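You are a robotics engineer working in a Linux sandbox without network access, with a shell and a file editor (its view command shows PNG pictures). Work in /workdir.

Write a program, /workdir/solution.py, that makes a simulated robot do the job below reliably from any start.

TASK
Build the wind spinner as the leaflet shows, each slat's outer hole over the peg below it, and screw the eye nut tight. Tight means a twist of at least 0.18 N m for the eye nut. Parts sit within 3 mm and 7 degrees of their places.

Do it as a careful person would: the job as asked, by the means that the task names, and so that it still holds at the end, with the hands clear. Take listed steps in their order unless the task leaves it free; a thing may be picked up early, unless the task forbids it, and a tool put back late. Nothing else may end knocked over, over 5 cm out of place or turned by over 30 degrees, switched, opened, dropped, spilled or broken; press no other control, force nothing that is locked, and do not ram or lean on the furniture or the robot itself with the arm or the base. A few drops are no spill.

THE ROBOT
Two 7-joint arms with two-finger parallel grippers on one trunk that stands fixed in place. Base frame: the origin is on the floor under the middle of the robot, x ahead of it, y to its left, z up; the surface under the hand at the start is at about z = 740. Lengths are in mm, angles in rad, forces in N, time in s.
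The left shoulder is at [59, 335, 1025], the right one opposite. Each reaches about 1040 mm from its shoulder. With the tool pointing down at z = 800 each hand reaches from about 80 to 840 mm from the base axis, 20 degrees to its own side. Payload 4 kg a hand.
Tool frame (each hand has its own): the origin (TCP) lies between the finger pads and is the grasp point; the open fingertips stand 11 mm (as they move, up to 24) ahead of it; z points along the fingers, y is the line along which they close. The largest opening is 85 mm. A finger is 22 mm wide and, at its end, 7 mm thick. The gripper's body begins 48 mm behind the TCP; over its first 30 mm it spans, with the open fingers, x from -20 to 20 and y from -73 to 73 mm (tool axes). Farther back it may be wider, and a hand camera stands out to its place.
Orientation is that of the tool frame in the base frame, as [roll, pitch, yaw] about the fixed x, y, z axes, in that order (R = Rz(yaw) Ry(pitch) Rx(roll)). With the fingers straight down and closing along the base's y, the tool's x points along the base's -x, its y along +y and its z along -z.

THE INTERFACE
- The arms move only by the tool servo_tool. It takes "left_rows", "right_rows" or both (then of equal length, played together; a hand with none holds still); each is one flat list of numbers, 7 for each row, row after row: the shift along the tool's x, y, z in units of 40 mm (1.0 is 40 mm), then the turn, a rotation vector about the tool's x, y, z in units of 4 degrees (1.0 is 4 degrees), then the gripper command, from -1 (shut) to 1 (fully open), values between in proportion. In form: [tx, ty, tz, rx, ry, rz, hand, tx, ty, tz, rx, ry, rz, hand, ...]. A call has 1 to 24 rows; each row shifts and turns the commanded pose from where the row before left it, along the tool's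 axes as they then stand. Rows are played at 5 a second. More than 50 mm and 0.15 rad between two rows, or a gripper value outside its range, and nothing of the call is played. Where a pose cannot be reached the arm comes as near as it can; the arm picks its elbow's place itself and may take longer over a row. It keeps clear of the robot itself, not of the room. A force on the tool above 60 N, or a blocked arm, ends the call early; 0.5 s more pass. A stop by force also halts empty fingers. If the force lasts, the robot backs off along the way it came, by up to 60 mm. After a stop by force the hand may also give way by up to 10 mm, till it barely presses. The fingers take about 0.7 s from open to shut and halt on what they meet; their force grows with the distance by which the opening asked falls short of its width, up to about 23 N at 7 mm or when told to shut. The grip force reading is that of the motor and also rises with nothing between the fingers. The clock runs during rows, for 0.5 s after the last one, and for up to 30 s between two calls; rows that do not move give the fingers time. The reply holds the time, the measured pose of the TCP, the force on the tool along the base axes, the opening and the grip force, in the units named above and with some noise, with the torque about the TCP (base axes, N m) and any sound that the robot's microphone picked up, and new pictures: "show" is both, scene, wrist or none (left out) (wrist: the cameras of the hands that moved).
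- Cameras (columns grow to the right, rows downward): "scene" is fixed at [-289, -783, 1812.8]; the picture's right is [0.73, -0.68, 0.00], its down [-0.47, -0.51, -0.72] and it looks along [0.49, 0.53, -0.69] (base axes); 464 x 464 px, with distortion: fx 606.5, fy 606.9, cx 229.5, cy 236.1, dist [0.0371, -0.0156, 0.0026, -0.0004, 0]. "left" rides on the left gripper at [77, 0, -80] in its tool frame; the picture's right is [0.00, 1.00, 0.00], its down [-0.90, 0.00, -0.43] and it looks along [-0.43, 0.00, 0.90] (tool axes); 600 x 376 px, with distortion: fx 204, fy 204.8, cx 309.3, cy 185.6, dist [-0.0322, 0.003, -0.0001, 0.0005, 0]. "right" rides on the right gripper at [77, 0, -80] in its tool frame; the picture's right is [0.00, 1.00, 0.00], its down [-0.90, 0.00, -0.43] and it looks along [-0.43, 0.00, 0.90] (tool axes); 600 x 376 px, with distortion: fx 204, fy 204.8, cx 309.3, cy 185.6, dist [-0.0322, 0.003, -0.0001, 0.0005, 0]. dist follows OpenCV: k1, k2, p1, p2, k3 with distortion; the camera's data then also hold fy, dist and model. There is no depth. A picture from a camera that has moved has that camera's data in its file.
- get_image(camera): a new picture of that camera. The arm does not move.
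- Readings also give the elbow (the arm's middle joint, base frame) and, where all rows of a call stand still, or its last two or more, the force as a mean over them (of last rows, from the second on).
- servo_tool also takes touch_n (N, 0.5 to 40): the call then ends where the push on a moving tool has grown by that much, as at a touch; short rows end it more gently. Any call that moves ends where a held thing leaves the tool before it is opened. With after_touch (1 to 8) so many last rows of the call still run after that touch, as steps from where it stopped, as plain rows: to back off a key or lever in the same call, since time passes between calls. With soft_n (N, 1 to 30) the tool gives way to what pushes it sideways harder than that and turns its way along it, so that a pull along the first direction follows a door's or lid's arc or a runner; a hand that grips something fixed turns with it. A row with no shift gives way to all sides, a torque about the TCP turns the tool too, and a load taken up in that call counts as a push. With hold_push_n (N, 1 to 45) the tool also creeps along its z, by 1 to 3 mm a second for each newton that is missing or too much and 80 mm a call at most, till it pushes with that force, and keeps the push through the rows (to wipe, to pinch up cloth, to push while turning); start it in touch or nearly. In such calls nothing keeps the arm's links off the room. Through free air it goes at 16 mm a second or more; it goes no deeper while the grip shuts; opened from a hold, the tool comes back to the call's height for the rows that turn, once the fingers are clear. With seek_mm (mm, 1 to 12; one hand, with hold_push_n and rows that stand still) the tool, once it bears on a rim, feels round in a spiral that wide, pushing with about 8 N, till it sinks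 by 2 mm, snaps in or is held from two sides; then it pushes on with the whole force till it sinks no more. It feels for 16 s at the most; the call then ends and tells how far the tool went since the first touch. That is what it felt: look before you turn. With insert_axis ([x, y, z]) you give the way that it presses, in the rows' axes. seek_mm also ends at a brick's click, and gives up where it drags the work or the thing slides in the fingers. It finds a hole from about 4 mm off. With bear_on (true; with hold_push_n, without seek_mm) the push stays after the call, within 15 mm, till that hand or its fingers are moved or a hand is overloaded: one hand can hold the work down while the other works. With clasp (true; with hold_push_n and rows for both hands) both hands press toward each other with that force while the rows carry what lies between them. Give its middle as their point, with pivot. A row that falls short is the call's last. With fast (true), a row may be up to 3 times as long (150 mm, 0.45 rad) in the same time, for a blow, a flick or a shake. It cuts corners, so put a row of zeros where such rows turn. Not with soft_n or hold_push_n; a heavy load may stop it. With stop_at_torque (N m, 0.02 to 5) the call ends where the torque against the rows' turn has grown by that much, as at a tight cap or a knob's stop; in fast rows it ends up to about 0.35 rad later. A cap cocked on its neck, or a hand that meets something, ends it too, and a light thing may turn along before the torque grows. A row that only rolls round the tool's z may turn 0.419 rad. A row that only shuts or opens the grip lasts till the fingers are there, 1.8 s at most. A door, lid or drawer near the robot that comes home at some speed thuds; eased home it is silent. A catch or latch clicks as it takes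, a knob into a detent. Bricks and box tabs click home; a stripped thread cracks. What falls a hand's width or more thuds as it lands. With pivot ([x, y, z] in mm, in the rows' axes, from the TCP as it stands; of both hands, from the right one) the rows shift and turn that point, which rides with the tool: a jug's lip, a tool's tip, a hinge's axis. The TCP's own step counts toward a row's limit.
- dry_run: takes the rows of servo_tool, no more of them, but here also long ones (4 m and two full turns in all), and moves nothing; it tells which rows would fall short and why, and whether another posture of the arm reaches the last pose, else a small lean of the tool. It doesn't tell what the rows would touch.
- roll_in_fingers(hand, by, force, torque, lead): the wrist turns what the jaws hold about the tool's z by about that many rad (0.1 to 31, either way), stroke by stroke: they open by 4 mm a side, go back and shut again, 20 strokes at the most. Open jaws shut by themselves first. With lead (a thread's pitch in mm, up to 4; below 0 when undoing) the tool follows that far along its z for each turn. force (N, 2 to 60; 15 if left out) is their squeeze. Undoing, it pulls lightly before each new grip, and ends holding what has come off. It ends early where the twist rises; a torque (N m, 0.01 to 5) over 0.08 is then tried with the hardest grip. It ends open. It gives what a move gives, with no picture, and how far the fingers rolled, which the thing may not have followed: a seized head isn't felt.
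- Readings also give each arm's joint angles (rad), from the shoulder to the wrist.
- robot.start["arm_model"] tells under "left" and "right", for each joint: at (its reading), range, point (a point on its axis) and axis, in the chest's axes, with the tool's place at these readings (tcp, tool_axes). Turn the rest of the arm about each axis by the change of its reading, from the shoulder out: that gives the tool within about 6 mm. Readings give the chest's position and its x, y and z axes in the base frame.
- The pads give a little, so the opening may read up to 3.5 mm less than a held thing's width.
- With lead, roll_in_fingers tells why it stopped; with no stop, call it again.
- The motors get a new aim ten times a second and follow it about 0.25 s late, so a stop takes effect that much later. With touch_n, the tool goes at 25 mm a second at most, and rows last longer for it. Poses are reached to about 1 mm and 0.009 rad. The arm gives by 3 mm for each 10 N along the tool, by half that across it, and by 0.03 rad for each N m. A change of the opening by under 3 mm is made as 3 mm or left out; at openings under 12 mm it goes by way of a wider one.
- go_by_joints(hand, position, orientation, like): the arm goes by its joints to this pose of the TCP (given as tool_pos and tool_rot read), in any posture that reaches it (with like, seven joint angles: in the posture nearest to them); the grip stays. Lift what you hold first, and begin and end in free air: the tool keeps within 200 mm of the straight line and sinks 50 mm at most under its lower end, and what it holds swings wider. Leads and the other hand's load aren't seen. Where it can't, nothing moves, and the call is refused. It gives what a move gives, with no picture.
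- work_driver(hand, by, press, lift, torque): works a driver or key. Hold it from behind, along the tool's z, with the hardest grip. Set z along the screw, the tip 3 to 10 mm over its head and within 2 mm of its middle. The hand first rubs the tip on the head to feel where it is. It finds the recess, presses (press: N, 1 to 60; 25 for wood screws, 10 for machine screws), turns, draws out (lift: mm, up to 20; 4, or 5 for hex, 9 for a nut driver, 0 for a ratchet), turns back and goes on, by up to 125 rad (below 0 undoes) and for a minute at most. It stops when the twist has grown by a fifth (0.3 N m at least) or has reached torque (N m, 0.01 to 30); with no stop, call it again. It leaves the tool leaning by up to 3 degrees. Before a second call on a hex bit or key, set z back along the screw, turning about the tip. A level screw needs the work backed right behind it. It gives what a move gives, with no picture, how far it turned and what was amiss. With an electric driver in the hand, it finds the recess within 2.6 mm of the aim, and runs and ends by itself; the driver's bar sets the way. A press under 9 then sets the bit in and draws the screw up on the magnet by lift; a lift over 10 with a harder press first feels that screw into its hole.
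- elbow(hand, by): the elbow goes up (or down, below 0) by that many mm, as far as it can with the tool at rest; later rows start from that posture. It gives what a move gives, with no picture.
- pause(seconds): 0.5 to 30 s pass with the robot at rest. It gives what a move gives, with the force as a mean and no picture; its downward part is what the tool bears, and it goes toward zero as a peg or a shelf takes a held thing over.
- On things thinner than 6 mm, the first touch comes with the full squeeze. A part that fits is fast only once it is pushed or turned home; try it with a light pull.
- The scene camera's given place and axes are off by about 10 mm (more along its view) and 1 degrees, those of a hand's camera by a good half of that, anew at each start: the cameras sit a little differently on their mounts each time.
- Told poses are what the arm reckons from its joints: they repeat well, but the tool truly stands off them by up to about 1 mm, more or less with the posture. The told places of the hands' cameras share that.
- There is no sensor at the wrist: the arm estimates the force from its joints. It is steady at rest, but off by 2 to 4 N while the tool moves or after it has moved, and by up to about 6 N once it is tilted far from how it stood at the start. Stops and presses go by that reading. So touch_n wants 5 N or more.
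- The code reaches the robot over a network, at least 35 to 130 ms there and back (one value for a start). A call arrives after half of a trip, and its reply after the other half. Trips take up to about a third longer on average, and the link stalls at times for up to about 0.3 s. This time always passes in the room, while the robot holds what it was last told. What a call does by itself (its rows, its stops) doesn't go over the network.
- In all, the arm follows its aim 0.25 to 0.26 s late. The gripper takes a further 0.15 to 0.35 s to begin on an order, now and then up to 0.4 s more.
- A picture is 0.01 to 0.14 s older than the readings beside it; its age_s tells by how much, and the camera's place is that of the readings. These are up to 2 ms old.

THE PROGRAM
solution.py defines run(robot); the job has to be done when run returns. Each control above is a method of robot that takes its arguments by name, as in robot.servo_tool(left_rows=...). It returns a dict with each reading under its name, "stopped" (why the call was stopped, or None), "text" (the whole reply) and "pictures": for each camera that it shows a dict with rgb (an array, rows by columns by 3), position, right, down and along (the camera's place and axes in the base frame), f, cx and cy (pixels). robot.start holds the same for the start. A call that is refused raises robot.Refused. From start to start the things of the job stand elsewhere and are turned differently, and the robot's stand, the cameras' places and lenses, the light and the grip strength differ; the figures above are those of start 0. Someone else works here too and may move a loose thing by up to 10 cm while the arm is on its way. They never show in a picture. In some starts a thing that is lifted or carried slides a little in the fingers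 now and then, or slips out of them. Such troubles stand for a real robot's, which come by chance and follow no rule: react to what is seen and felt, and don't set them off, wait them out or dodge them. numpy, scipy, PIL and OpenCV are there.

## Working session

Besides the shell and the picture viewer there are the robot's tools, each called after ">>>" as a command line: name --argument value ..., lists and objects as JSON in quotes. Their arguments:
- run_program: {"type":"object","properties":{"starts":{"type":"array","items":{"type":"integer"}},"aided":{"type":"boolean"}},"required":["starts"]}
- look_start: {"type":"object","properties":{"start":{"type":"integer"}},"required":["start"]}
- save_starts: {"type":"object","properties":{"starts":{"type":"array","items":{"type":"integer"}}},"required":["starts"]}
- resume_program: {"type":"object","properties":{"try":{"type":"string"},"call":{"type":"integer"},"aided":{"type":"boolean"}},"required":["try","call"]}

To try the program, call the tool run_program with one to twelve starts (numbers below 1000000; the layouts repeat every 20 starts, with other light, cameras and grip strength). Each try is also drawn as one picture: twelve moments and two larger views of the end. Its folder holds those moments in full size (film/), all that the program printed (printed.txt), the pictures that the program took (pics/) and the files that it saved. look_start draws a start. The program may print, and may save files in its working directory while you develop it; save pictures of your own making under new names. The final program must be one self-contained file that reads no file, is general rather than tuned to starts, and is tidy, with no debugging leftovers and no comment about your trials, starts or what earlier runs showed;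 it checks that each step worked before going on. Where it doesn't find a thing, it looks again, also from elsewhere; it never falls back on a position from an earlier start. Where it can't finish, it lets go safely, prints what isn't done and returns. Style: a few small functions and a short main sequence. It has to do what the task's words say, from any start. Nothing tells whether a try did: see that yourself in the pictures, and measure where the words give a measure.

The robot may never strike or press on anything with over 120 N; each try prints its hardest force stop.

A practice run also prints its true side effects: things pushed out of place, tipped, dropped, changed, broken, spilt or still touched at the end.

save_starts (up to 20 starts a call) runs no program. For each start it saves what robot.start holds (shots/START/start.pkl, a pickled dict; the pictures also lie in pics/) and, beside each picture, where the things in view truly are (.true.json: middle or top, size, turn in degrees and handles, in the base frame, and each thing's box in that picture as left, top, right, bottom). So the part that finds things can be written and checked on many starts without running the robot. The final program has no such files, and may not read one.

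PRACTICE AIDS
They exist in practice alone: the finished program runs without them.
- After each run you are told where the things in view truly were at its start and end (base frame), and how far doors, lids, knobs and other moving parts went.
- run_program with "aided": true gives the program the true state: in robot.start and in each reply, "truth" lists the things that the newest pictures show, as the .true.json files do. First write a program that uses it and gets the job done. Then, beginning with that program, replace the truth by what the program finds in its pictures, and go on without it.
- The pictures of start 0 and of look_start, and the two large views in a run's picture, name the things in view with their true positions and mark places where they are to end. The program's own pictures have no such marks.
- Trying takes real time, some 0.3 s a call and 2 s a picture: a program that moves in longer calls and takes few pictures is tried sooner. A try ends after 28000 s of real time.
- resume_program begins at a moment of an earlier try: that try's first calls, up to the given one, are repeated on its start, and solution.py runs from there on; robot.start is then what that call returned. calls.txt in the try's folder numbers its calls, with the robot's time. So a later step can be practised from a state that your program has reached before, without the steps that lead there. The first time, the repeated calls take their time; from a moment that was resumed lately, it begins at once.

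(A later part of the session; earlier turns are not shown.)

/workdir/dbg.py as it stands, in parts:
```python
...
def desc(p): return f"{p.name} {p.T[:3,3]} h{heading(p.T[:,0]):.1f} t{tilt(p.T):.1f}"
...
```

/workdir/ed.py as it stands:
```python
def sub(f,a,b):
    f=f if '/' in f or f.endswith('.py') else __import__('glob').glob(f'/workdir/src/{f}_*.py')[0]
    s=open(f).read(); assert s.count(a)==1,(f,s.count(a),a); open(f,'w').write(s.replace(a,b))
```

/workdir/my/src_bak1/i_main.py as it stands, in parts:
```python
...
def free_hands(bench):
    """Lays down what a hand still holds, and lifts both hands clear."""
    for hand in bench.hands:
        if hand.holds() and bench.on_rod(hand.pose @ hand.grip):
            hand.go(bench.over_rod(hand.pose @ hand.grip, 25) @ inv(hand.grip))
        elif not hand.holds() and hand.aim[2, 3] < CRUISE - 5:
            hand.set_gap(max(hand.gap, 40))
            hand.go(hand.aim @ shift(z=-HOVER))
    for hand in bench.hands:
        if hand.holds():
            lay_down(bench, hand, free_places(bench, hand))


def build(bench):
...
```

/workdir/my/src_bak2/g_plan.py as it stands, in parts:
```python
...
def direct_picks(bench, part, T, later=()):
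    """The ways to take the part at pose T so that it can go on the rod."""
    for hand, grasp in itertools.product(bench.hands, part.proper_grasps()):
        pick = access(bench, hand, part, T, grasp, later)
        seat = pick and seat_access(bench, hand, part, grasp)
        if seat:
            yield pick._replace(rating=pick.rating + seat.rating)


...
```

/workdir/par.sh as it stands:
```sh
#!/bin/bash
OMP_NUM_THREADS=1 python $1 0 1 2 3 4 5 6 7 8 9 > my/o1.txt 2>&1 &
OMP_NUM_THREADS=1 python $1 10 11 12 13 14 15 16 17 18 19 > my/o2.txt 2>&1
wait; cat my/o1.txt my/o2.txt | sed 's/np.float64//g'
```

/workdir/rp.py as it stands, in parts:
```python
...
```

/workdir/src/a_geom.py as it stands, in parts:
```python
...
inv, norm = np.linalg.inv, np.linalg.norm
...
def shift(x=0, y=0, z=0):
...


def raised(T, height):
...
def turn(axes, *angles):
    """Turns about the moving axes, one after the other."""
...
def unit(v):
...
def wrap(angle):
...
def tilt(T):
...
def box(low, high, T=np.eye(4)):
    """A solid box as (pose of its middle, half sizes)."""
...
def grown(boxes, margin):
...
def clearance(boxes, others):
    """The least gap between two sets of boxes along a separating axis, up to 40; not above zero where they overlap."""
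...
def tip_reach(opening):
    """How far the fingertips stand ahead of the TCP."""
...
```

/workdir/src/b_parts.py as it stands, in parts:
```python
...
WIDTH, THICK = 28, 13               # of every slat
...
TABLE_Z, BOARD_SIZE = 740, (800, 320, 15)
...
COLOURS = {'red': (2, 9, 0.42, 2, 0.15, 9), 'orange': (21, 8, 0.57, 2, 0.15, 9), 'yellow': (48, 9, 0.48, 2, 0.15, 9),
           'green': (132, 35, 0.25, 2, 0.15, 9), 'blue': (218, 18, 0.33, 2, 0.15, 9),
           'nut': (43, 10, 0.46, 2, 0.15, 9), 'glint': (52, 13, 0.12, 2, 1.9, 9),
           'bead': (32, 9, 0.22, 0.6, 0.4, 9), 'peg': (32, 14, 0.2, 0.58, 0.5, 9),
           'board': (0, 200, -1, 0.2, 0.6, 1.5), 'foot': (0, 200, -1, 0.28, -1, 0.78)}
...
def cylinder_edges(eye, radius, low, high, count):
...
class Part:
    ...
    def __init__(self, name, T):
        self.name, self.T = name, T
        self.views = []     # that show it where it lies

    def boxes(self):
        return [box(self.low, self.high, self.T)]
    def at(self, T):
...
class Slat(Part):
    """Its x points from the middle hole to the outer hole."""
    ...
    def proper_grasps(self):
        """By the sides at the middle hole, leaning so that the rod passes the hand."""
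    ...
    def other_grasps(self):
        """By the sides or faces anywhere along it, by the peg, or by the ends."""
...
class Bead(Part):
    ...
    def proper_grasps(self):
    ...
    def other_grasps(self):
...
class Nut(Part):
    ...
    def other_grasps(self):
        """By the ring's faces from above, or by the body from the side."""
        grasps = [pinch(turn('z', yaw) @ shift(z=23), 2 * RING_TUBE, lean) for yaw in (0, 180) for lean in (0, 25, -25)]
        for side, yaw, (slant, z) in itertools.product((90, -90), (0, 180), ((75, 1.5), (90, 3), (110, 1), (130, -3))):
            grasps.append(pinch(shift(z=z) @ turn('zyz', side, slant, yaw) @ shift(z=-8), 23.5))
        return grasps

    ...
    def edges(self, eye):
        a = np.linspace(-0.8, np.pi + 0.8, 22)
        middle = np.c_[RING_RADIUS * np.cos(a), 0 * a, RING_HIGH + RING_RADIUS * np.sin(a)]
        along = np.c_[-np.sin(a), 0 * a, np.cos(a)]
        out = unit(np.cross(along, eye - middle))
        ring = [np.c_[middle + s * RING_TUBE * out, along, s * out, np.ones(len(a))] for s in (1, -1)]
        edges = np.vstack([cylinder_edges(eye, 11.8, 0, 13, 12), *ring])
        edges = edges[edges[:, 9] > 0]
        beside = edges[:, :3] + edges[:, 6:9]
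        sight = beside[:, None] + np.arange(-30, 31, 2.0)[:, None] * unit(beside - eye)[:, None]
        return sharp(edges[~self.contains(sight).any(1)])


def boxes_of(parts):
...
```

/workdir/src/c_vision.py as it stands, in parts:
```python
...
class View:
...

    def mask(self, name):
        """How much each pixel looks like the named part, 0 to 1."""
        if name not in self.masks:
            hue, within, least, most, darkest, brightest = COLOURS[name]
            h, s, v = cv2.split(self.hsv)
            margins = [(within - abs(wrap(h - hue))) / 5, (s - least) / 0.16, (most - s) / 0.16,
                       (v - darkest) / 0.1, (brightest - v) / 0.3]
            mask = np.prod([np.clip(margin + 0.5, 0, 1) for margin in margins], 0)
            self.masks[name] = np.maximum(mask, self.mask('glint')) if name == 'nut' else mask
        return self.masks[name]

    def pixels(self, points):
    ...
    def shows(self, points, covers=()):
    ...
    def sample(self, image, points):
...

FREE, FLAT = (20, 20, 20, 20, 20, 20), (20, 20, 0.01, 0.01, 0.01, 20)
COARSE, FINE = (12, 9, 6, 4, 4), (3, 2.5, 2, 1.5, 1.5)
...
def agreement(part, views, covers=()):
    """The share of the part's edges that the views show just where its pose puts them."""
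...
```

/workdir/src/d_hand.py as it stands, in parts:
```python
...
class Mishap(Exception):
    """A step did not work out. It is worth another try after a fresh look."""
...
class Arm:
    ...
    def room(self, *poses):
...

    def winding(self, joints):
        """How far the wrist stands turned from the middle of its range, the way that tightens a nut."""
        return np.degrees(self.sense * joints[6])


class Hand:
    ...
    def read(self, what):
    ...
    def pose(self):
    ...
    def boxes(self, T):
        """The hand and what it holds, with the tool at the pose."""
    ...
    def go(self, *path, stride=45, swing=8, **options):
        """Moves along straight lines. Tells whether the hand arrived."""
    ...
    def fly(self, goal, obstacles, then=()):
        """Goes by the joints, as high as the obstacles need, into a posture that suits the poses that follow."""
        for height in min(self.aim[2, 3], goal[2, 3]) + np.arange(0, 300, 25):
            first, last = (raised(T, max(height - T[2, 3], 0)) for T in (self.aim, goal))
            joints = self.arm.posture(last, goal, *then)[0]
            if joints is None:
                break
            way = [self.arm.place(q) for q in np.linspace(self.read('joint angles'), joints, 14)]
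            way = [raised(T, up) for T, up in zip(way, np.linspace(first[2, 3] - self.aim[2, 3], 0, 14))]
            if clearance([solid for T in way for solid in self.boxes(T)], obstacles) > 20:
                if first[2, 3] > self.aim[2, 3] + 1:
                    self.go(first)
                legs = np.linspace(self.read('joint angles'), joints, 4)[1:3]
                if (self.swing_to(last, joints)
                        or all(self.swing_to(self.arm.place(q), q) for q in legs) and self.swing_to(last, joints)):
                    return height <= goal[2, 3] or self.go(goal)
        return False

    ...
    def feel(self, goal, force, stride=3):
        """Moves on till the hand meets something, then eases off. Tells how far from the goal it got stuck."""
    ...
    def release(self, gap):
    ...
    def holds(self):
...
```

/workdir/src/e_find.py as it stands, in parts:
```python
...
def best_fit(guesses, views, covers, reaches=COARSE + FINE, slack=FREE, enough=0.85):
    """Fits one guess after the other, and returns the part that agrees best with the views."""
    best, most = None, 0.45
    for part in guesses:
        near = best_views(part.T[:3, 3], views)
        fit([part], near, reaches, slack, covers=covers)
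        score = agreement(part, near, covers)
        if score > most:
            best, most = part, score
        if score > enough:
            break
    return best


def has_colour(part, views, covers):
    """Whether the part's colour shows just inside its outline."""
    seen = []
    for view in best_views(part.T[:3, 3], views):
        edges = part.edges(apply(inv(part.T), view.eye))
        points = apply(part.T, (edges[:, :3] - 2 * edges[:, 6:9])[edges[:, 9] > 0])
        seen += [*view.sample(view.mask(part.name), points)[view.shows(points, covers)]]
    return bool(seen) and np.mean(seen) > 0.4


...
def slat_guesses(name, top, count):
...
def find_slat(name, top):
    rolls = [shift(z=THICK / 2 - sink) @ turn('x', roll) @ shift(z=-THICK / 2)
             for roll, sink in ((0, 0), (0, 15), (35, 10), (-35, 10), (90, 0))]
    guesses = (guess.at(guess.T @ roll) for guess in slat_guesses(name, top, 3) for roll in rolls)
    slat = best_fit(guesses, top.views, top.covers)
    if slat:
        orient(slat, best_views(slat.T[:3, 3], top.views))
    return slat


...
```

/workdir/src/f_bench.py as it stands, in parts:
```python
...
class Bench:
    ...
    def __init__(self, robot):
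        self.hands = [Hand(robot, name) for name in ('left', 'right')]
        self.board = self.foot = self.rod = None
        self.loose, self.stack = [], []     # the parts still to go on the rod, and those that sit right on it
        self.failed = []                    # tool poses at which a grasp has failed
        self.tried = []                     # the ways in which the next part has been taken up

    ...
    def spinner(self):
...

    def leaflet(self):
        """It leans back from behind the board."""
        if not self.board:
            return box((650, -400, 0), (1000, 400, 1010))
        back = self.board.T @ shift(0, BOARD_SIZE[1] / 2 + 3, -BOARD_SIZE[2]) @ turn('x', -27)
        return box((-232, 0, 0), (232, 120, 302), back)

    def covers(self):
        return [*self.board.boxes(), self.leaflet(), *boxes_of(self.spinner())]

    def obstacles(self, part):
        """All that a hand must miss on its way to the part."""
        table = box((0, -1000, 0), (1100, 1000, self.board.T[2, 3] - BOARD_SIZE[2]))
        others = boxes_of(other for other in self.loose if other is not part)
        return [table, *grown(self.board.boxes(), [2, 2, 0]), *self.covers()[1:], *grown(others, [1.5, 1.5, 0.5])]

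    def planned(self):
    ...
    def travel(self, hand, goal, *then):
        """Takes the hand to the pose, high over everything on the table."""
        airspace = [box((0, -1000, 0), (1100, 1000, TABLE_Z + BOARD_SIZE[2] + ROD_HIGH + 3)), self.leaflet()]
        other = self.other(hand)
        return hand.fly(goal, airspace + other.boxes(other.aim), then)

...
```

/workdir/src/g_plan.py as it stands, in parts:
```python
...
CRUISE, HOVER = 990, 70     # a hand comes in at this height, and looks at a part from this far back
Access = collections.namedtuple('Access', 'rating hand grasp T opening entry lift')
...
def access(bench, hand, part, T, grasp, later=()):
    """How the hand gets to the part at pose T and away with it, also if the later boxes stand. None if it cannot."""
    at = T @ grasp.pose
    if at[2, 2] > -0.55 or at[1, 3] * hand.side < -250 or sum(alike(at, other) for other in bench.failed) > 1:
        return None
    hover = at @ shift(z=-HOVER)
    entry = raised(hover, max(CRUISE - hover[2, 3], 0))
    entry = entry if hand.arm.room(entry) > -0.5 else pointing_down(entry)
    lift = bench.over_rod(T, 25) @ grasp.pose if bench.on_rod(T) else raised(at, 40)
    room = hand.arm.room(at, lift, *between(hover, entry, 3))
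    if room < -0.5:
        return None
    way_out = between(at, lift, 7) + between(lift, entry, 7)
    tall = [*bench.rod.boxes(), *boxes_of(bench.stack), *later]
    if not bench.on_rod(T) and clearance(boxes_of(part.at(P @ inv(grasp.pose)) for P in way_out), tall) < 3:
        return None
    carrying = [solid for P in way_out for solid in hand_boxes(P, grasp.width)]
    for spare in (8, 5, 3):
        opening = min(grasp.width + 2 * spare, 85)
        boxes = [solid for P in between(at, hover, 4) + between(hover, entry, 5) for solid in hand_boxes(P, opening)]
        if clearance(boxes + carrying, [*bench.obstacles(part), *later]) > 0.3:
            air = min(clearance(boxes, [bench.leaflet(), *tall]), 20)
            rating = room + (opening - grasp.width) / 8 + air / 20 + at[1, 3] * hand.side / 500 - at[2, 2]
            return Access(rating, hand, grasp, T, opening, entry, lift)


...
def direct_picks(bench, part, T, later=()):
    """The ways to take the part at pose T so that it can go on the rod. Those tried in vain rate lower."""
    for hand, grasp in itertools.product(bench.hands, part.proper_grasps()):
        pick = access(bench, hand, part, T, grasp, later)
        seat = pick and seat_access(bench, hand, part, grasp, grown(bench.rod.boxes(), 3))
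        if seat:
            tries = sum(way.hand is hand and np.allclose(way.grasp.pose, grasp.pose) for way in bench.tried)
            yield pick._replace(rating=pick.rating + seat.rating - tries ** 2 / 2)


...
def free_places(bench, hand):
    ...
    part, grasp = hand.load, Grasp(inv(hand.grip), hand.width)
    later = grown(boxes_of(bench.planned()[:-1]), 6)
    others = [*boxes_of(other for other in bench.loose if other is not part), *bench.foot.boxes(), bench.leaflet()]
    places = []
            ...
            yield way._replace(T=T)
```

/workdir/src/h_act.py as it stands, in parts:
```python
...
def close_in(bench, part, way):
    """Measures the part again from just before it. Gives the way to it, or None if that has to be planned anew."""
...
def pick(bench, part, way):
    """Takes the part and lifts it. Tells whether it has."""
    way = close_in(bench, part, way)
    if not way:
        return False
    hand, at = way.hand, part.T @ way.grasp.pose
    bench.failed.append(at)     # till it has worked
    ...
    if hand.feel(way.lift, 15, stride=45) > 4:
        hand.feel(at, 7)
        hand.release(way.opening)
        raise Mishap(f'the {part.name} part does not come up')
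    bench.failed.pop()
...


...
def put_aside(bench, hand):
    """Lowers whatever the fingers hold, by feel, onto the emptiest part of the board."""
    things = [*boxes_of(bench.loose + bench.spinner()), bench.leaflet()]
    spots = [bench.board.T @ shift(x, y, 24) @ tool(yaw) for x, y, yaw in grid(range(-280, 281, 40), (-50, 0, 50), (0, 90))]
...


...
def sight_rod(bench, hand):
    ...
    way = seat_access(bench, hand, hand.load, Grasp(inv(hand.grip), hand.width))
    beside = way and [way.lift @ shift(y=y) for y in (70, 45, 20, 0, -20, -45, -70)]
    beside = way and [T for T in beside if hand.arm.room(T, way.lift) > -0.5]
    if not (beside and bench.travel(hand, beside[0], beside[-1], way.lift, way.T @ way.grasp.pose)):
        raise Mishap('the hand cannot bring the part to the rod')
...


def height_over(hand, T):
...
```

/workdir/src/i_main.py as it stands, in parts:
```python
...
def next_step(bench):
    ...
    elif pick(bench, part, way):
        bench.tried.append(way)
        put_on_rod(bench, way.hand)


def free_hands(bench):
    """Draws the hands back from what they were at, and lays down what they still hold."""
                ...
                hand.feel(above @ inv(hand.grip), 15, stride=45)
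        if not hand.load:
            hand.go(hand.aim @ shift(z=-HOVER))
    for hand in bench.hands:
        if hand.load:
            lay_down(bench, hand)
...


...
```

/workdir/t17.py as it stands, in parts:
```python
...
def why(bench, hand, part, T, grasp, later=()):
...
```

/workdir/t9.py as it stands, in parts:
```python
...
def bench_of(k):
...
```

View /workdir/my/z.png

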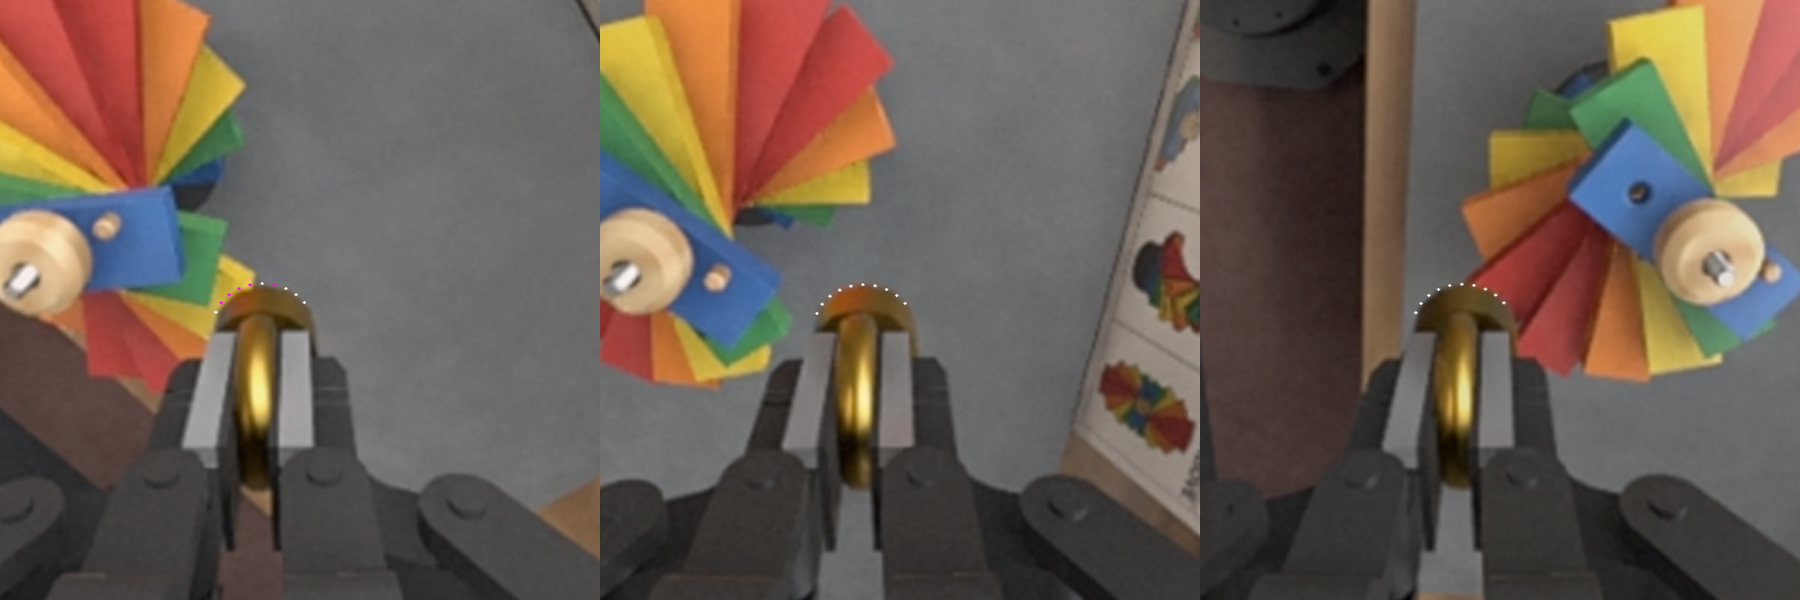

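```bash
cd /workdir; cp -r src my/src_bak3; grep -h -A2 'left the tool' runs/033_*/trace.txt | cut -c1-150 | sed 's/r\[.*M\[[^]]*\]//' | head -30
python - <<'E'
from ed import sub
# colour with glare
sub('c','''    def mask(self, name):
        """How much each pixel looks like the named part, 0 to 1."""
        if name not in self.masks:
            hue, within, least, most, darkest, brightest = COLOURS[name]
            h, s, v = cv2.split(self.hsv)
            margins = [(within - abs(wrap(h - hue))) / 5, (s - least) / 0.16, (most - s) / 0.16,
                       (v - darkest) / 0.1, (brightest - v) / 0.3]
            mask = np.prod([np.clip(margin + 0.5, 0, 1) for margin in margins], 0)
            self.masks[name] = np.maximum(mask, self.mask('glint')) if name == 'nut' else mask
        return self.masks[name]
''','''    def mask(self, name, glare=0):
        """How much each pixel looks like the named part, 0 to 1. Glare takes that share of the saturation away."""
        if (name, glare) not in self.masks:
            hue, within, least, most, darkest, brightest = COLOURS[name]
            h, s, v = cv2.split(self.hsv)
            margins = [(within - abs(wrap(h - hue))) / 5, (s - least * (1 - glare)) / 0.16, (most - s) / 0.16,
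                       (v - darkest) / 0.1, (brightest - v) / 0.3]
            mask = np.prod([np.clip(margin + 0.5, 0, 1) for margin in margins], 0)
            self.masks[name, glare] = np.maximum(mask, self.mask('glint')) if name == 'nut' else mask
        return self.masks[name, glare]
''')
sub('e',"view.sample(view.mask(part.name), points)[view.shows(points, covers)]]","view.sample(view.mask(part.name, glare=0.35), points)[view.shows(points, covers)]]")
# level fit first
sub('e','''    rolls = [shift(z=THICK / 2 - sink) @ turn('x', roll) @ shift(z=-THICK / 2)
             for roll, sink in ((0, 0), (0, 15), (35, 10), (-35, 10), (90, 0))]
    guesses = (guess.at(guess.T @ roll) for guess in slat_guesses(name, top, 3) for roll in rolls)
    slat = best_fit(guesses, top.views, top.covers)
    if slat:
''','''    """Takes the slat to lie level, unless the views agree better with a tilted one."""
    rolls = [shift(z=THICK / 2 - sink) @ turn('x', roll) @ shift(z=-THICK / 2)
             for roll, sink in ((0, 0), (0, 15), (35, 10), (-35, 10), (90, 0))]
    guesses = [guess.T @ roll for guess in slat_guesses(name, top, 3) for roll in rolls]
    found = [best_fit((Slat(name, T) for T in guesses if slack is FREE or tilt(T) < 1), top.views, top.covers,
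                      slack=slack) for slack in (LEVEL, FREE)]
    slat = max(filter(None, found), key=lambda slat: slat.score, default=None)
    if slat:
''')
sub('e','''        score = agreement(part, near, covers)
        if score > most:
            best, most = part, score
        if score > enough:
''','''        part.score = agreement(part, near, covers)
        if part.score > most:
            best, most = part, part.score
        if part.score > enough:
''')
sub('b',"""        self.views = []     # that show it where it lies
""","""        self.views = []     # that show it where it lies
        self.score = 0      # how well they agree with its pose
""")
sub('c',"FREE, FLAT = (20, 20, 20, 20, 20, 20), (20, 20, 0.01, 0.01, 0.01, 20)","FREE, LEVEL, FLAT = (20, 20, 20, 20, 20, 20), (20, 20, 20, 0.01, 0.01, 20), (20, 20, 0.01, 0.01, 0.01, 20)")
# nut
sub('b',"cylinder_edges(eye, 11.8, 0, 13, 12)","cylinder_edges(eye, 11.8, 0, 13, 20)")
sub('b','''        for side, yaw, (slant, z) in itertools.product((90, -90), (0, 180), ((75, 1.5), (90, 3), (110, 1), (130, -3))):
''','''        slants = (75, 1.5), (90, 3), (110, 1), (130, -3)
        for side, yaw, (slant, z) in itertools.product(range(0, 360, 15), (0, 180), slants):
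''')
# walls
sub('f','''    def leaflet(self):
        """It leans back from behind the board."""
        if not self.board:
            return box((650, -400, 0), (1000, 400, 1010))
        back = self.board.T @ shift(0, BOARD_SIZE[1] / 2 + 3, -BOARD_SIZE[2]) @ turn('x', -27)
        return box((-232, 0, 0), (232, 120, 302), back)

    def covers(self):
        return [*self.board.boxes(), self.leaflet(), *boxes_of(self.spinner())]
''','''    def backdrop(self):
        """The leaflet, which leans back from behind the board, then the walls behind it and to the right."""
        if not self.board:
            return [box((650, -400, 0), (1000, 400, 1010))]
        back = self.board.T @ shift(0, BOARD_SIZE[1] / 2 + 3, -BOARD_SIZE[2]) @ turn('x', -27)
        walls = [box(corner, (1000, 600, 1000), self.board.T) for corner in ((-1000, 345, 0), (770, -600, 0))]
        return [box((-232, 0, 0), (232, 120, 302), back), *walls]

    def covers(self):
        return [*self.board.boxes(), self.backdrop()[0], *boxes_of(self.spinner())]
''')
sub('f','''        return [table, *grown(self.board.boxes(), [2, 2, 0]), *self.covers()[1:], *grown(others, [1.5, 1.5, 0.5])]
''','''        return [table, *grown(self.board.boxes(), [2, 2, 0]), *self.covers()[1:], *grown(self.backdrop()[1:], 25),
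                *grown(others, [1.5, 1.5, 0.5])]
''')
sub('f',"ROD_HIGH + 3)), self.leaflet()]","ROD_HIGH + 3)), *self.backdrop()]")
sub('g',"[bench.leaflet(), *tall]","[*bench.backdrop(), *tall]")
sub('g',"*bench.foot.boxes(), bench.leaflet()]","*bench.foot.boxes(), *bench.backdrop()]")
sub('h',"things = [*boxes_of(bench.loose + bench.spinner()), bench.leaflet()]","things = boxes_of(bench.loose + bench.spinner()) + bench.backdrop()")
sub('h','''    beside = way and [way.lift @ shift(y=y) for y in (70, 45, 20, 0, -20, -45, -70)]
    beside = way and [T for T in beside if hand.arm.room(T, way.lift) > -0.5]
''','''    beside = [way.lift @ shift(y=y) for y in (70, 45, 20, 0, -20, -45, -70) if way]
    beside = [T for T in beside
              if hand.arm.room(T, way.lift) > -0.5 and clearance(hand.boxes(T), bench.backdrop()[1:]) > 22]
''')
sub('i','''        if not hand.load:
            hand.go(hand.aim @ shift(z=-HOVER))
''','''        if not hand.load:
            back = hand.aim @ shift(z=-HOVER)
            hand.go(back if clearance(hand.boxes(back), bench.backdrop()[1:]) > 22 else raised(hand.aim, HOVER))
''')
# tried
sub('g','''    """The ways to take the part at pose T so that it can go on the rod. Those tried in vain rate lower."""''','''    """The ways to take the part at pose T so that it can go on the rod."""''')
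sub('g','''            tries = sum(way.hand is hand and np.allclose(way.grasp.pose, grasp.pose) for way in bench.tried)
            yield pick._replace(rating=pick.rating + seat.rating - tries ** 2 / 2)
''','''            yield pick._replace(rating=pick.rating + seat.rating)
''')
sub('g','''            return Access(rating, hand, grasp, T, opening, entry, lift)
''','''            tries = sum(way.hand is hand and abs(way.grasp.pose - grasp.pose).max() < 1e-6 for way in bench.tried)
            return Access(rating - tries ** 2 / 3, hand, grasp, T, opening, entry, lift)
''')
sub('i','''        bench.tried.append(way)
''','')
sub('h','''    way = close_in(bench, part, way)
    if not way:
        return False
''','''    bench.tried.append(way)
    way = close_in(bench, part, way)
    if not way:
        return False
''')
sub('f',"# the ways in which the next part has been taken up","# the ways in which parts have been taken up since the stack last grew")
sub('h','''        hand.feel(at, 7)
        hand.release(way.opening)
        raise''','''        if hand.holds():
            hand.feel(at, 7)
            hand.release(way.opening)
        raise''')
# fly
sub('d',"first, last = (raised(T, max(height - T[2, 3], 0)) for T in (self.aim, goal))","first, last = (self.arm.lifted(T, max(height - T[2, 3], 0)) for T in (self.aim, goal))")
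sub('d','''    def winding(self, joints):''','''    def lifted(self, T, height):
        """The pose so much higher and, at the end of the arm's reach, as much nearer to the shoulder."""
        T, inward = raised(T, height), unit((self.shoulder - T[:3, 3]) * [1, 1, 0])
        return max(T, pose(inward * height) @ T, key=lambda T: min(self.room(T), 0))

    def winding(self, joints):''')
E
grep -n leaflet src/*.py; ./par.sh t9.py
```

```text
118 273.0 servo l n4  p[305.  160.5 990.1]  op0.0 gf17.0 q[ 0.86  0.43 -0.02  1.69  0.27  1
   not arrived: miss [ 0.42 -0.04 -0.1   0.15  0.07  0.06]
119 273.9 servo l n1  p[ 305.5  160.2 1012. ]  op0.0 gf17.4 q[ 0.86  0.4  -0.02  1.65  0.27
--
508 1206.5 go_by l n0  p[633.5 127.1 988.1]  op0.0 gf33.0 q[ 0.34  0.78  0.    0.88  0.    1.4
   not arrived: miss [-253.62 -285.06   -4.31    0.12   -0.    -33.85]
509 1207.4 go_by l n0  p[626.3 109.5 989. ]  op0.0 gf32.5 q[ 0.37  0.78 -0.01  0.88  0.01  
--
252 549.5 servo r n1 {'touch_n': 15} p[ 443.  -210.7  822.3]  op0.0 gf23.5 q[0.41 0.78 0
   not arrived: miss [ 0.01  0.07 -0.46 -0.11  0.08 -0.14]
253 550.8 servo r n4  p[ 464.  -190.5  989.9]  op0.0 gf23.8 q[ 0.43  0.63 -0.01  1.25  0
--
376 819.5 go_by l n0  p[473.2 239.8 998.2]  op0.0 gf20.3 q[ 0.01  0.33 -0.27  1.63  0.1   1
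   not arrived: miss [ -86.19 -141.     10.08   -0.14    0.07  132.53]
377 820.8 go_by l n0  p[467.6 232.2 999.3]  op0.0 gf20.4 q[ 0.04  0.35 -0.27  1.6   0.09
--
224 509.2 servo r n1 {'touch_n': 15} p[ 567.1 -221.9  802.6]  op0.0 gf32.8 q[ 0.22  0.76
   not arrived: miss [-0.08 -0.29 17.42  0.02  0.12  0.01]
225 511.1 servo r n8 {'touch_n': 7} p[ 566.9 -221.8  791.7]  op0.0 gf31.8 q[ 0.23  0.78 
--
385 853.1 servo r n1 {'touch_n': 15} p[447.7 -75.2 807.2]  op0.0 gf29.9 q[ 0.92  0.82  0
   not arrived: miss [-0.43  0.1  16.52 -0.1  -0.13 -0.  ]
386 854.4 servo r n8 {'touch_n': 7} p[448.4 -75.2 804.3]  op0.0 gf29.8 q[ 0.91  0.83  0.
src/f_bench.py:32:        """The leaflet, which leans back from behind the board, then the walls behind it and to the right."""
0 True t 20 n 12 z 754.6
    nut [1.89 0.37 0.13] -1.3 -3.2 tilt 107 ag 0.69
1 True t 16 n 12 z 754.2
2 True t 19 n 12 z 753.6
3 True t 17 n 12 z 754.1
4 True t 21 n 12 z 754.3
5 True t 16 n 12 z 753.6
6 True t 19 n 12 z 754.2
7 True t 15 n 12 z 754.2
8 True t 17 n 12 z 754.4
9 True t 16 n 12 z 754.4
10 True t 20 n 12 z 753.8
    nut [-0.31  1.13 -2.47] -2.3 -0.2 tilt 107 ag 0.7
11 True t 19 n 12 z 754.2
12 True t 19 n 12 z 754.3
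    nut [-0.38  0.12 -1.07] -2.6 -2.6 tilt 107 ag 0.69
13 True t 27 n 12 z 754.3
14 True t 18 n 12 z 753.9
15 True t 13 n 12 z 754.5
    nut [-1.02  0.64 -1.68] -2.6 -0.4 tilt 132 ag 0.79
16 True t 15 n 12 z 754.4
    blue [-0.24  0.81 -2.83] -0.1 -0.4 tilt 18 ag 0.98
17 True t 13 n 12 z 754.0
    nut [-0.79  0.14  0.01] 4.2 1.5 tilt 107 ag 0.71
18 True t 18 n 12 z 754.2
    nut [-0.24  1.64 -2.4 ] -1.8 -0.6 tilt 107 ag 0.74
19 True t 14 n 12 z 754.7
```

```bash
cd /workdir; grep -n 'holds()' src/*.py; python - <<'E'
from ed import sub
sub('d','''        self.aim = goal if ran and norm(miss[:3]) < 8 else self.pose
''','''        self.aim = goal if ran and norm(miss[:3]) < 8 else self.pose
        if self.load and self.read('opening') < self.width - 5:
            self.load = None
            raise Mishap('the part has slipped out of the fingers')
''')
sub('d','''    def holds(self):
        if self.load and self.read('opening') < self.width - 5:
            self.load = None
        return bool(self.load)

''','')
sub('d',"if not (held and self.holds()):","if not held:")
sub('h','''        if hand.holds():
            hand.feel(at, 7)
            hand.release(way.opening)
''','''        hand.feel(at, 7)
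        hand.release(way.opening)
''')
sub('h',"if not hand.holds() or height_over(hand, seat) < 2.8:","if height_over(hand, seat) < 2.8:")
sub('i',"if hand.holds() and bench.on_rod","if hand.load and bench.on_rod")
E
./par.sh t10.py
```

```text
src/d_hand.py:216:            if not (held and self.holds()):
src/h_act.py:40:        if hand.holds():
src/h_act.py:195:        if not hand.holds() or height_over(hand, seat) < 2.8:
src/i_main.py:33:        if hand.holds() and bench.on_rod(hand.pose @ hand.grip):
0: bR35 gL35 yL35 
      early <nut t104 l r5.6 w24 tip[-2. -7.  4.] z[-0.2 -0.9  0.3] sp16 -> w6 tip[ 0.  0. 23.] z[-0.  0. -1.] to [ 468. -200.] r5.4> oL35 rL25 rR25 oR25 yR25 gR35 bL25 bL0 nR0  t 12
1: bR35 gR35 yR35 oL35 rR25 rL25 oR25 yL0 gL0 
      <blue t0 l r8.4 w80 tip[0. 0. 2.] z[ 0.  0. -1.] sp5 to [435. 209.] r4.0> bL0 bL0 
      <nut t104 l r6.0 w24 tip[-0. -8.  4.] z[-0.  -0.9  0.3] sp16 -> w6 tip[ 0.  0. 23.] z[-0.  0. -1.] to [ 435. -231.] r5.5> nR0  t 23
2: 
      <blue t0 r r8.2 w80 tip[0. 0. 2.] z[ 0.  0. -1.] sp5 to [ 485. -148.] r3.1> bR35 gR35 yL35 oL35 rR25 rL25 oR25 yR25 gL0 
      <blue t157 l r5.4 w80 tip[ 0.  3. 10.] z[0.  0.6 0.8] sp5 -> w28 tip[20. -0.  8.] z[ 0.5 -0.  -0.9] to [ 445. -228.] r5.3> bR0 bL0 
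      <nut t104 l r6.0 w24 tip[-0. -8.  4.] z[-0.  -0.9  0.3] sp16 -> w6 tip[ 0.  0. 23.] z[-0.  0. -1.] to [ 445. -228.] r5.5> nR0  t 19
3: 
      <blue t0 l r9.9 w28 tip[0. 0. 2.] z[ 0.  0. -1.] sp16 to [306. 112.] r5.0> bR35 gL35 
      <yellow t0 l r9.6 w28 tip[0. 0. 2.] z[ 0.  0. -1.] sp16 to [425. 352.] r5.4> yL35 oL35 
      <red t0 l r8.3 w28 tip[70. -0.  8.] z[ 0.5 -0.  -0.9] sp16 to [385. 352.] r5.0> rL25 rL25 oL25 yR25 gL0 bL0 bL0 
      <nut t133 l r6.1 w24 tip[-4. -7.  4.] z[-0.5 -0.8  0.3] sp16 -> w6 tip[ 0.  0. 23.] z[-0.  0. -1.] to [ 466. -208.] r5.4> nR0  t 17
4: bL35 
      early <nut t107 l r5.7 w24 tip[-0. -8.  4.] z[-0.  -0.9  0.3] sp16 -> w6 tip[ 0.  0. 23.] z[-0.  0. -1.] to [ 436. -231.] r5.5> gL35 yL35 oL35 rR25 rL25 oR25 yR25 gR25 bR0 bL0 nR0  t 7
5: bR35 gR35(6) 
      early <nut t106 r r5.7 w24 tip[-0. -8. -1.] z[-0.  -1.  -0.3] sp16 -> w6 tip[ 0.  0. 28.] z[ 0.4 -0.  -0.9] to [486. 240.] r5.4> yR35 oR35 rL25 rR25 oL25 
      <yellow t0 l r6.1 w6 tip[-23.  -8.  16.] z[ 0.  0. -1.] sp16 to [406. 200.] r5.4> yL0 gL0 bL0 bL0 nL0  t 10
6: bR35 gR35 yR35 oR35 rR25 
      early <nut t104 r r5.4 w24 tip[-2. -7.  4.] z[-0.2 -0.9  0.3] sp16 -> w6 tip[ 0.  0. 23.] z[-0.  0. -1.] to [566. 201.] r5.4> rL25 oL25(10) yL0 gL35 
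      <blue t0 l r8.4 w28 tip[20.  0.  6.] z[ 0.   0.2 -1. ] sp16 to [446. 201.] r5.4> bL0 bL0 nL0  t 13
7: bR35 gR35 yL35(10) oL35 rL25 rR25 
      <orange t0 r r8.2 w28 tip[20.  0.  6.] z[ 0.  0. -1.] sp16 to [ 436. -220.] r5.5> oR25 yR0 gL0 bL0 bL0 
      <nut t106 r r6.1 w24 tip[-0. -8.  3.] z[-0. -1. -0.] sp16 -> w6 tip[ 0.  0. 23.] z[-0.  0. -1.] to [436. 220.] r5.4> nL0  t 19
8: bR35 gL35 yR35(6) oL35 
      early <nut t106 l r5.5 w24 tip[-2. -7.  4.] z[-0.2 -0.9  0.3] sp16 -> w6 tip[ 0.  0. 23.] z[-0.  0. -1.] to [ 507. -211.] r5.4> rL25 rR25 oL25 yL0 gR25 bL0 bL0 nR0  t 11
9: bL35(10) gR35 yR35 oL35 rL25 rR25(10) oR25 yL0 gL0 bR0 bL0 
      <nut t133 r r5.6 w24 tip[-2. -6.  2.] z[-0.2 -0.7  0.6] sp16 -> w6 tip[ 0.  0. 23.] z[ 0.  0. -1.] to [445. 200.] r5.4> nL0  t 10
10: bR35(10) gR35 yR35 oR35 rR25 rL25 
      early <nut t107 l r5.8 w24 tip[-0. -8.  3.] z[-0. -1.  0.] sp16 -> w6 tip[ 0.  0. 23.] z[-0.  0. -1.] to [ 435. -209.] r5.4> oL25 yL0 gL0 
      <blue t0 l r8.6 w80 tip[0. 0. 2.] z[ 0.  0. -1.] sp5 to [435. 231.] r4.1> bL0 bL0 nR0  t 15
11: bL35 gL35 yL35 oL35 rL25 
      early <nut t104 l r6.0 w24 tip[-0. -8. -1.] z[-0.  -1.  -0.3] sp16 -> w6 tip[ 0.  0. 28.] z[ 0.4 -0.  -0.9] to [ 383. -303.] r5.5> rR25 oR25 yR25 gL0 bR0 bL0 nR0  t 11
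12: 
      <blue t15 l r9.9 w28 tip[0. 0. 2.] z[ 0.  0. -1.] sp16 to [361.  65.] r4.5> bR35 
      <green t0 l r8.8 w28 tip[0. 0. 2.] z[-0.  0. -1.] sp16 to [361.  65.] r4.5> gR35 yL35 
      <orange t0 l r8.8 w28 tip[-45.   0.   2.] z[-0.  0. -1.] sp16 to [362. 225.] r5.5> oL35 rL25 rR25(6) oR25 yR0 gR0 bR0 bL0 
      <nut t104 r r6.0 w24 tip[-0. -8.  4.] z[-0.  -0.9  0.3] sp16 -> w6 tip[ 0.  0. 23.] z[-0.  0. -1.] to [403. 264.] r5.0> nL0  t 26
13: 
      <blue t0 l r9.6 w28 tip[0. 0. 2.] z[ 0.  0. -1.] sp16 to [466. -19.] r4.1> bR35 gL35 yL35 
      early <red t0 l r9.6 w28 tip[0. 0. 2.] z[ 0.  0. -1.] sp16 to [426. 301.] r5.6> oL35 rL25 rR25 oR25 yR0 gR35 bR0 bL0 
      <nut t105 l r5.9 w24 tip[-0. -8.  3.] z[-0. -1.  0.] sp16 -> w6 tip[ 0.  0. 23.] z[-0.  0. -1.] to [ 467. -219.] r5.4> nR0  t 28
14: bR35 gL35 yL35 oL35 rL25 rR25 oR25 yR25 gR25 bL0 bL0 
      <nut t106 l r5.5 w24 tip[ 2. -7.  4.] z[ 0.2 -0.9  0.3] sp16 -> w6 tip[ 0.  0. 23.] z[-0.  0. -1.] to [ 436. -229.] r5.5> nR0  t 32
15: bR35 gR35 yL35 oR35 rR25 rL25 oL25 yR0 gL0 bL0 bL0 
      <nut t132 r r5.7 w24 tip[ 2. -7.  4.] z[ 0.2 -0.9  0.3] sp16 -> w6 tip[ 0.  0. 23.] z[-0.  0. -1.] to [465. 210.] r5.4> nL0  t 16
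16: bR35 gL35 yR35 oL35 
      early <nut t105 l r5.1 w24 tip[-0. -6.  2.] z[-0.  -0.8  0.6] sp16 -> w6 tip[ 0.  0. 23.] z[-0.  0. -1.] to [ 486. -211.] r5.4> rL25 rR25 oR25(10) 
      <yellow t35 l r8.1 w28 tip[-45.   0.   6.] z[-0.   0.2 -1. ] sp16 to [445. 269.] r5.6> yL25 gR0 
      <blue t18 l r9.3 w28 tip[20.  0.  8.] z[ 0.5  0.  -0.9] sp16 to [445. 269.] r5.0> bL25 bL0 nR0  t 15
17: bL35 gR35 yL35 oL35 rL25 rR25 oR25 yR0 gL0 bL0 bL0 
      <nut t109 r r6.2 w24 tip[ 2. -8.  3.] z[ 0.3 -1.  -0. ] sp16 -> w6 tip[ 0.  0. 23.] z[-0.  0. -1.] to [466. 224.] r5.4> nL0  t 14
18: bR35 gL35 
      <yellow t0 l r9.3 w28 tip[0. 0. 2.] z[ 0.  0. -1.] sp16 to [437. 121.] r4.9> yL35 oR35 rL25 rR25 oR25 yR25 gR25 bL0 bL0 
      <nut t106 r r6.3 w24 tip[-0. -8.  4.] z[-0.  -0.9  0.3] sp16 -> w6 tip[ 0.  0. 23.] z[-0.  0. -1.] to [437. 201.] r5.4> nL0  t 17
19: bR35 gR35 yL35 oL35 rR25 rL25 oR25 yR0 
      <<green IMPOSSIBLE>> green-FAIL bL0 bL0 
      <nut t104 r r6.0 w24 tip[-0. -8.  4.] z[-0.  -0.9  0.3] sp16 -> w6 tip[ 0.  0. 23.] z[-0.  0. -1.] to [437. 230.] r5.5> nL0  t 14
```

```bash
cd /workdir; cat > t27.py <<'E'
from t9 import *
from t17 import why
b=bench_of(19)
print(desc(b.board))
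for p in b.loose: print(desc(p), (inv(b.board.T)@p.T)[:3,3])
p=max((p for p in b.loose if p.name=='green'),key=lambda p:norm(p.T[:2,3]-b.rod.T[:2,3]))
for h in b.hands:
  for g in p.other_grasps()+p.proper_grasps():
    r=why(b,h,p,p.T,g)
    if r!='dir' and r[1][-1][0]>-15: print(h.name,g.width,(g.pose@shift(z=tip_reach(g.width)))[:3,3],g.pose[:3,2],r)
E
python t27.py | cut -c1-220 | head -70
```

```text
board   [436.66  69.84 754.67] head   -90.1 tilt    0.0
blue    [ 436.11 -169.37  754.67] head    90.0 tilt    0.0 [239.21  -0.23  -0.  ]
green   [ 297.22 -224.18  754.67] head   117.6 tilt    0.0 [ 294.21 -139.04   -0.  ]
yellow  [ 567.94 -219.46  754.67] head    85.1 tilt    0.0 [289.12 131.67  -0.  ]
orange  [ 495.94 -199.46  754.67] head    89.9 tilt    0.0 [269.21  59.64  -0.  ]
red     [ 376.17 -189.4   754.67] head    90.0 tilt    0.0 [259.32 -60.13  -0.  ]
red     [443.96 398.02 754.67] head   -96.5 tilt    0.0 [-328.19    6.85    0.  ]
orange  [317.01 340.11 754.67] head    90.0 tilt    0.0 [-270.11 -120.02    0.  ]
yellow  [376.14 420.07 754.67] head   -89.7 tilt    0.0 [-350.15  -61.      0.  ]
green   [611.24 423.86 746.33] head   -87.1 tilt   32.1 [-354.26  174.09   -8.34]
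blue    [544.81 329.04 754.67] head     7.0 tilt    0.0 [-259.35  107.79    0.  ]
bead    [556.89 270.14 754.67] head     0.0 tilt    0.0 [-200.46  119.95    0.  ]
nut     [445.67 -80.29 769.22] head   160.4 tilt  104.2 [150.11   9.21  14.55]
left 13 [20.    0.98  6.29] [ 0.    0.98 -0.21] ('room 0.09', [(np.float64(-18.85), 1, array([437.,  70., 747.])), (np.float64(-16.8), 1, array([437.,  70., 747.])), (np.float64(-14.8), 1, array([437.,  70., 747.]))])
left 13 [20.    0.98  6.29] [-0.    0.98 -0.21] ('room 0.21', [(np.float64(-18.85), 1, array([437.,  70., 747.])), (np.float64(-16.8), 1, array([437.,  70., 747.])), (np.float64(-14.8), 1, array([437.,  70., 747.]))])
```

```bash
cd /workdir; ls runs/033_start59/film shots/19/pics; python - <<'E'
import cv2,numpy as np
a=cv2.imread('/workdir/shots/19/pics/000_scene.png'); b=cv2.imread('/workdir/shots/13/pics/000_scene.png')
cv2.imwrite('/workdir/my/z.png',cv2.resize(np.hstack([a,b]),None,fx=2,fy=2,interpolation=cv2.INTER_CUBIC))
E
```

```text
runs/033_start59/film:
00_0s.png
01_67s.png
02_147s.png
03_216s.png
04_314s.png
05_449s.png
06_558s.png
07_770s.png
08_1069s.png
09_1320s.png
10_1548s.png
11_1735s.png

shots/19/pics:
000_left.json
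000_left.png
000_left.true.json
000_right.json
000_right.png
000_right.true.json
000_scene.json
000_scene.png
000_scene.true.json
```

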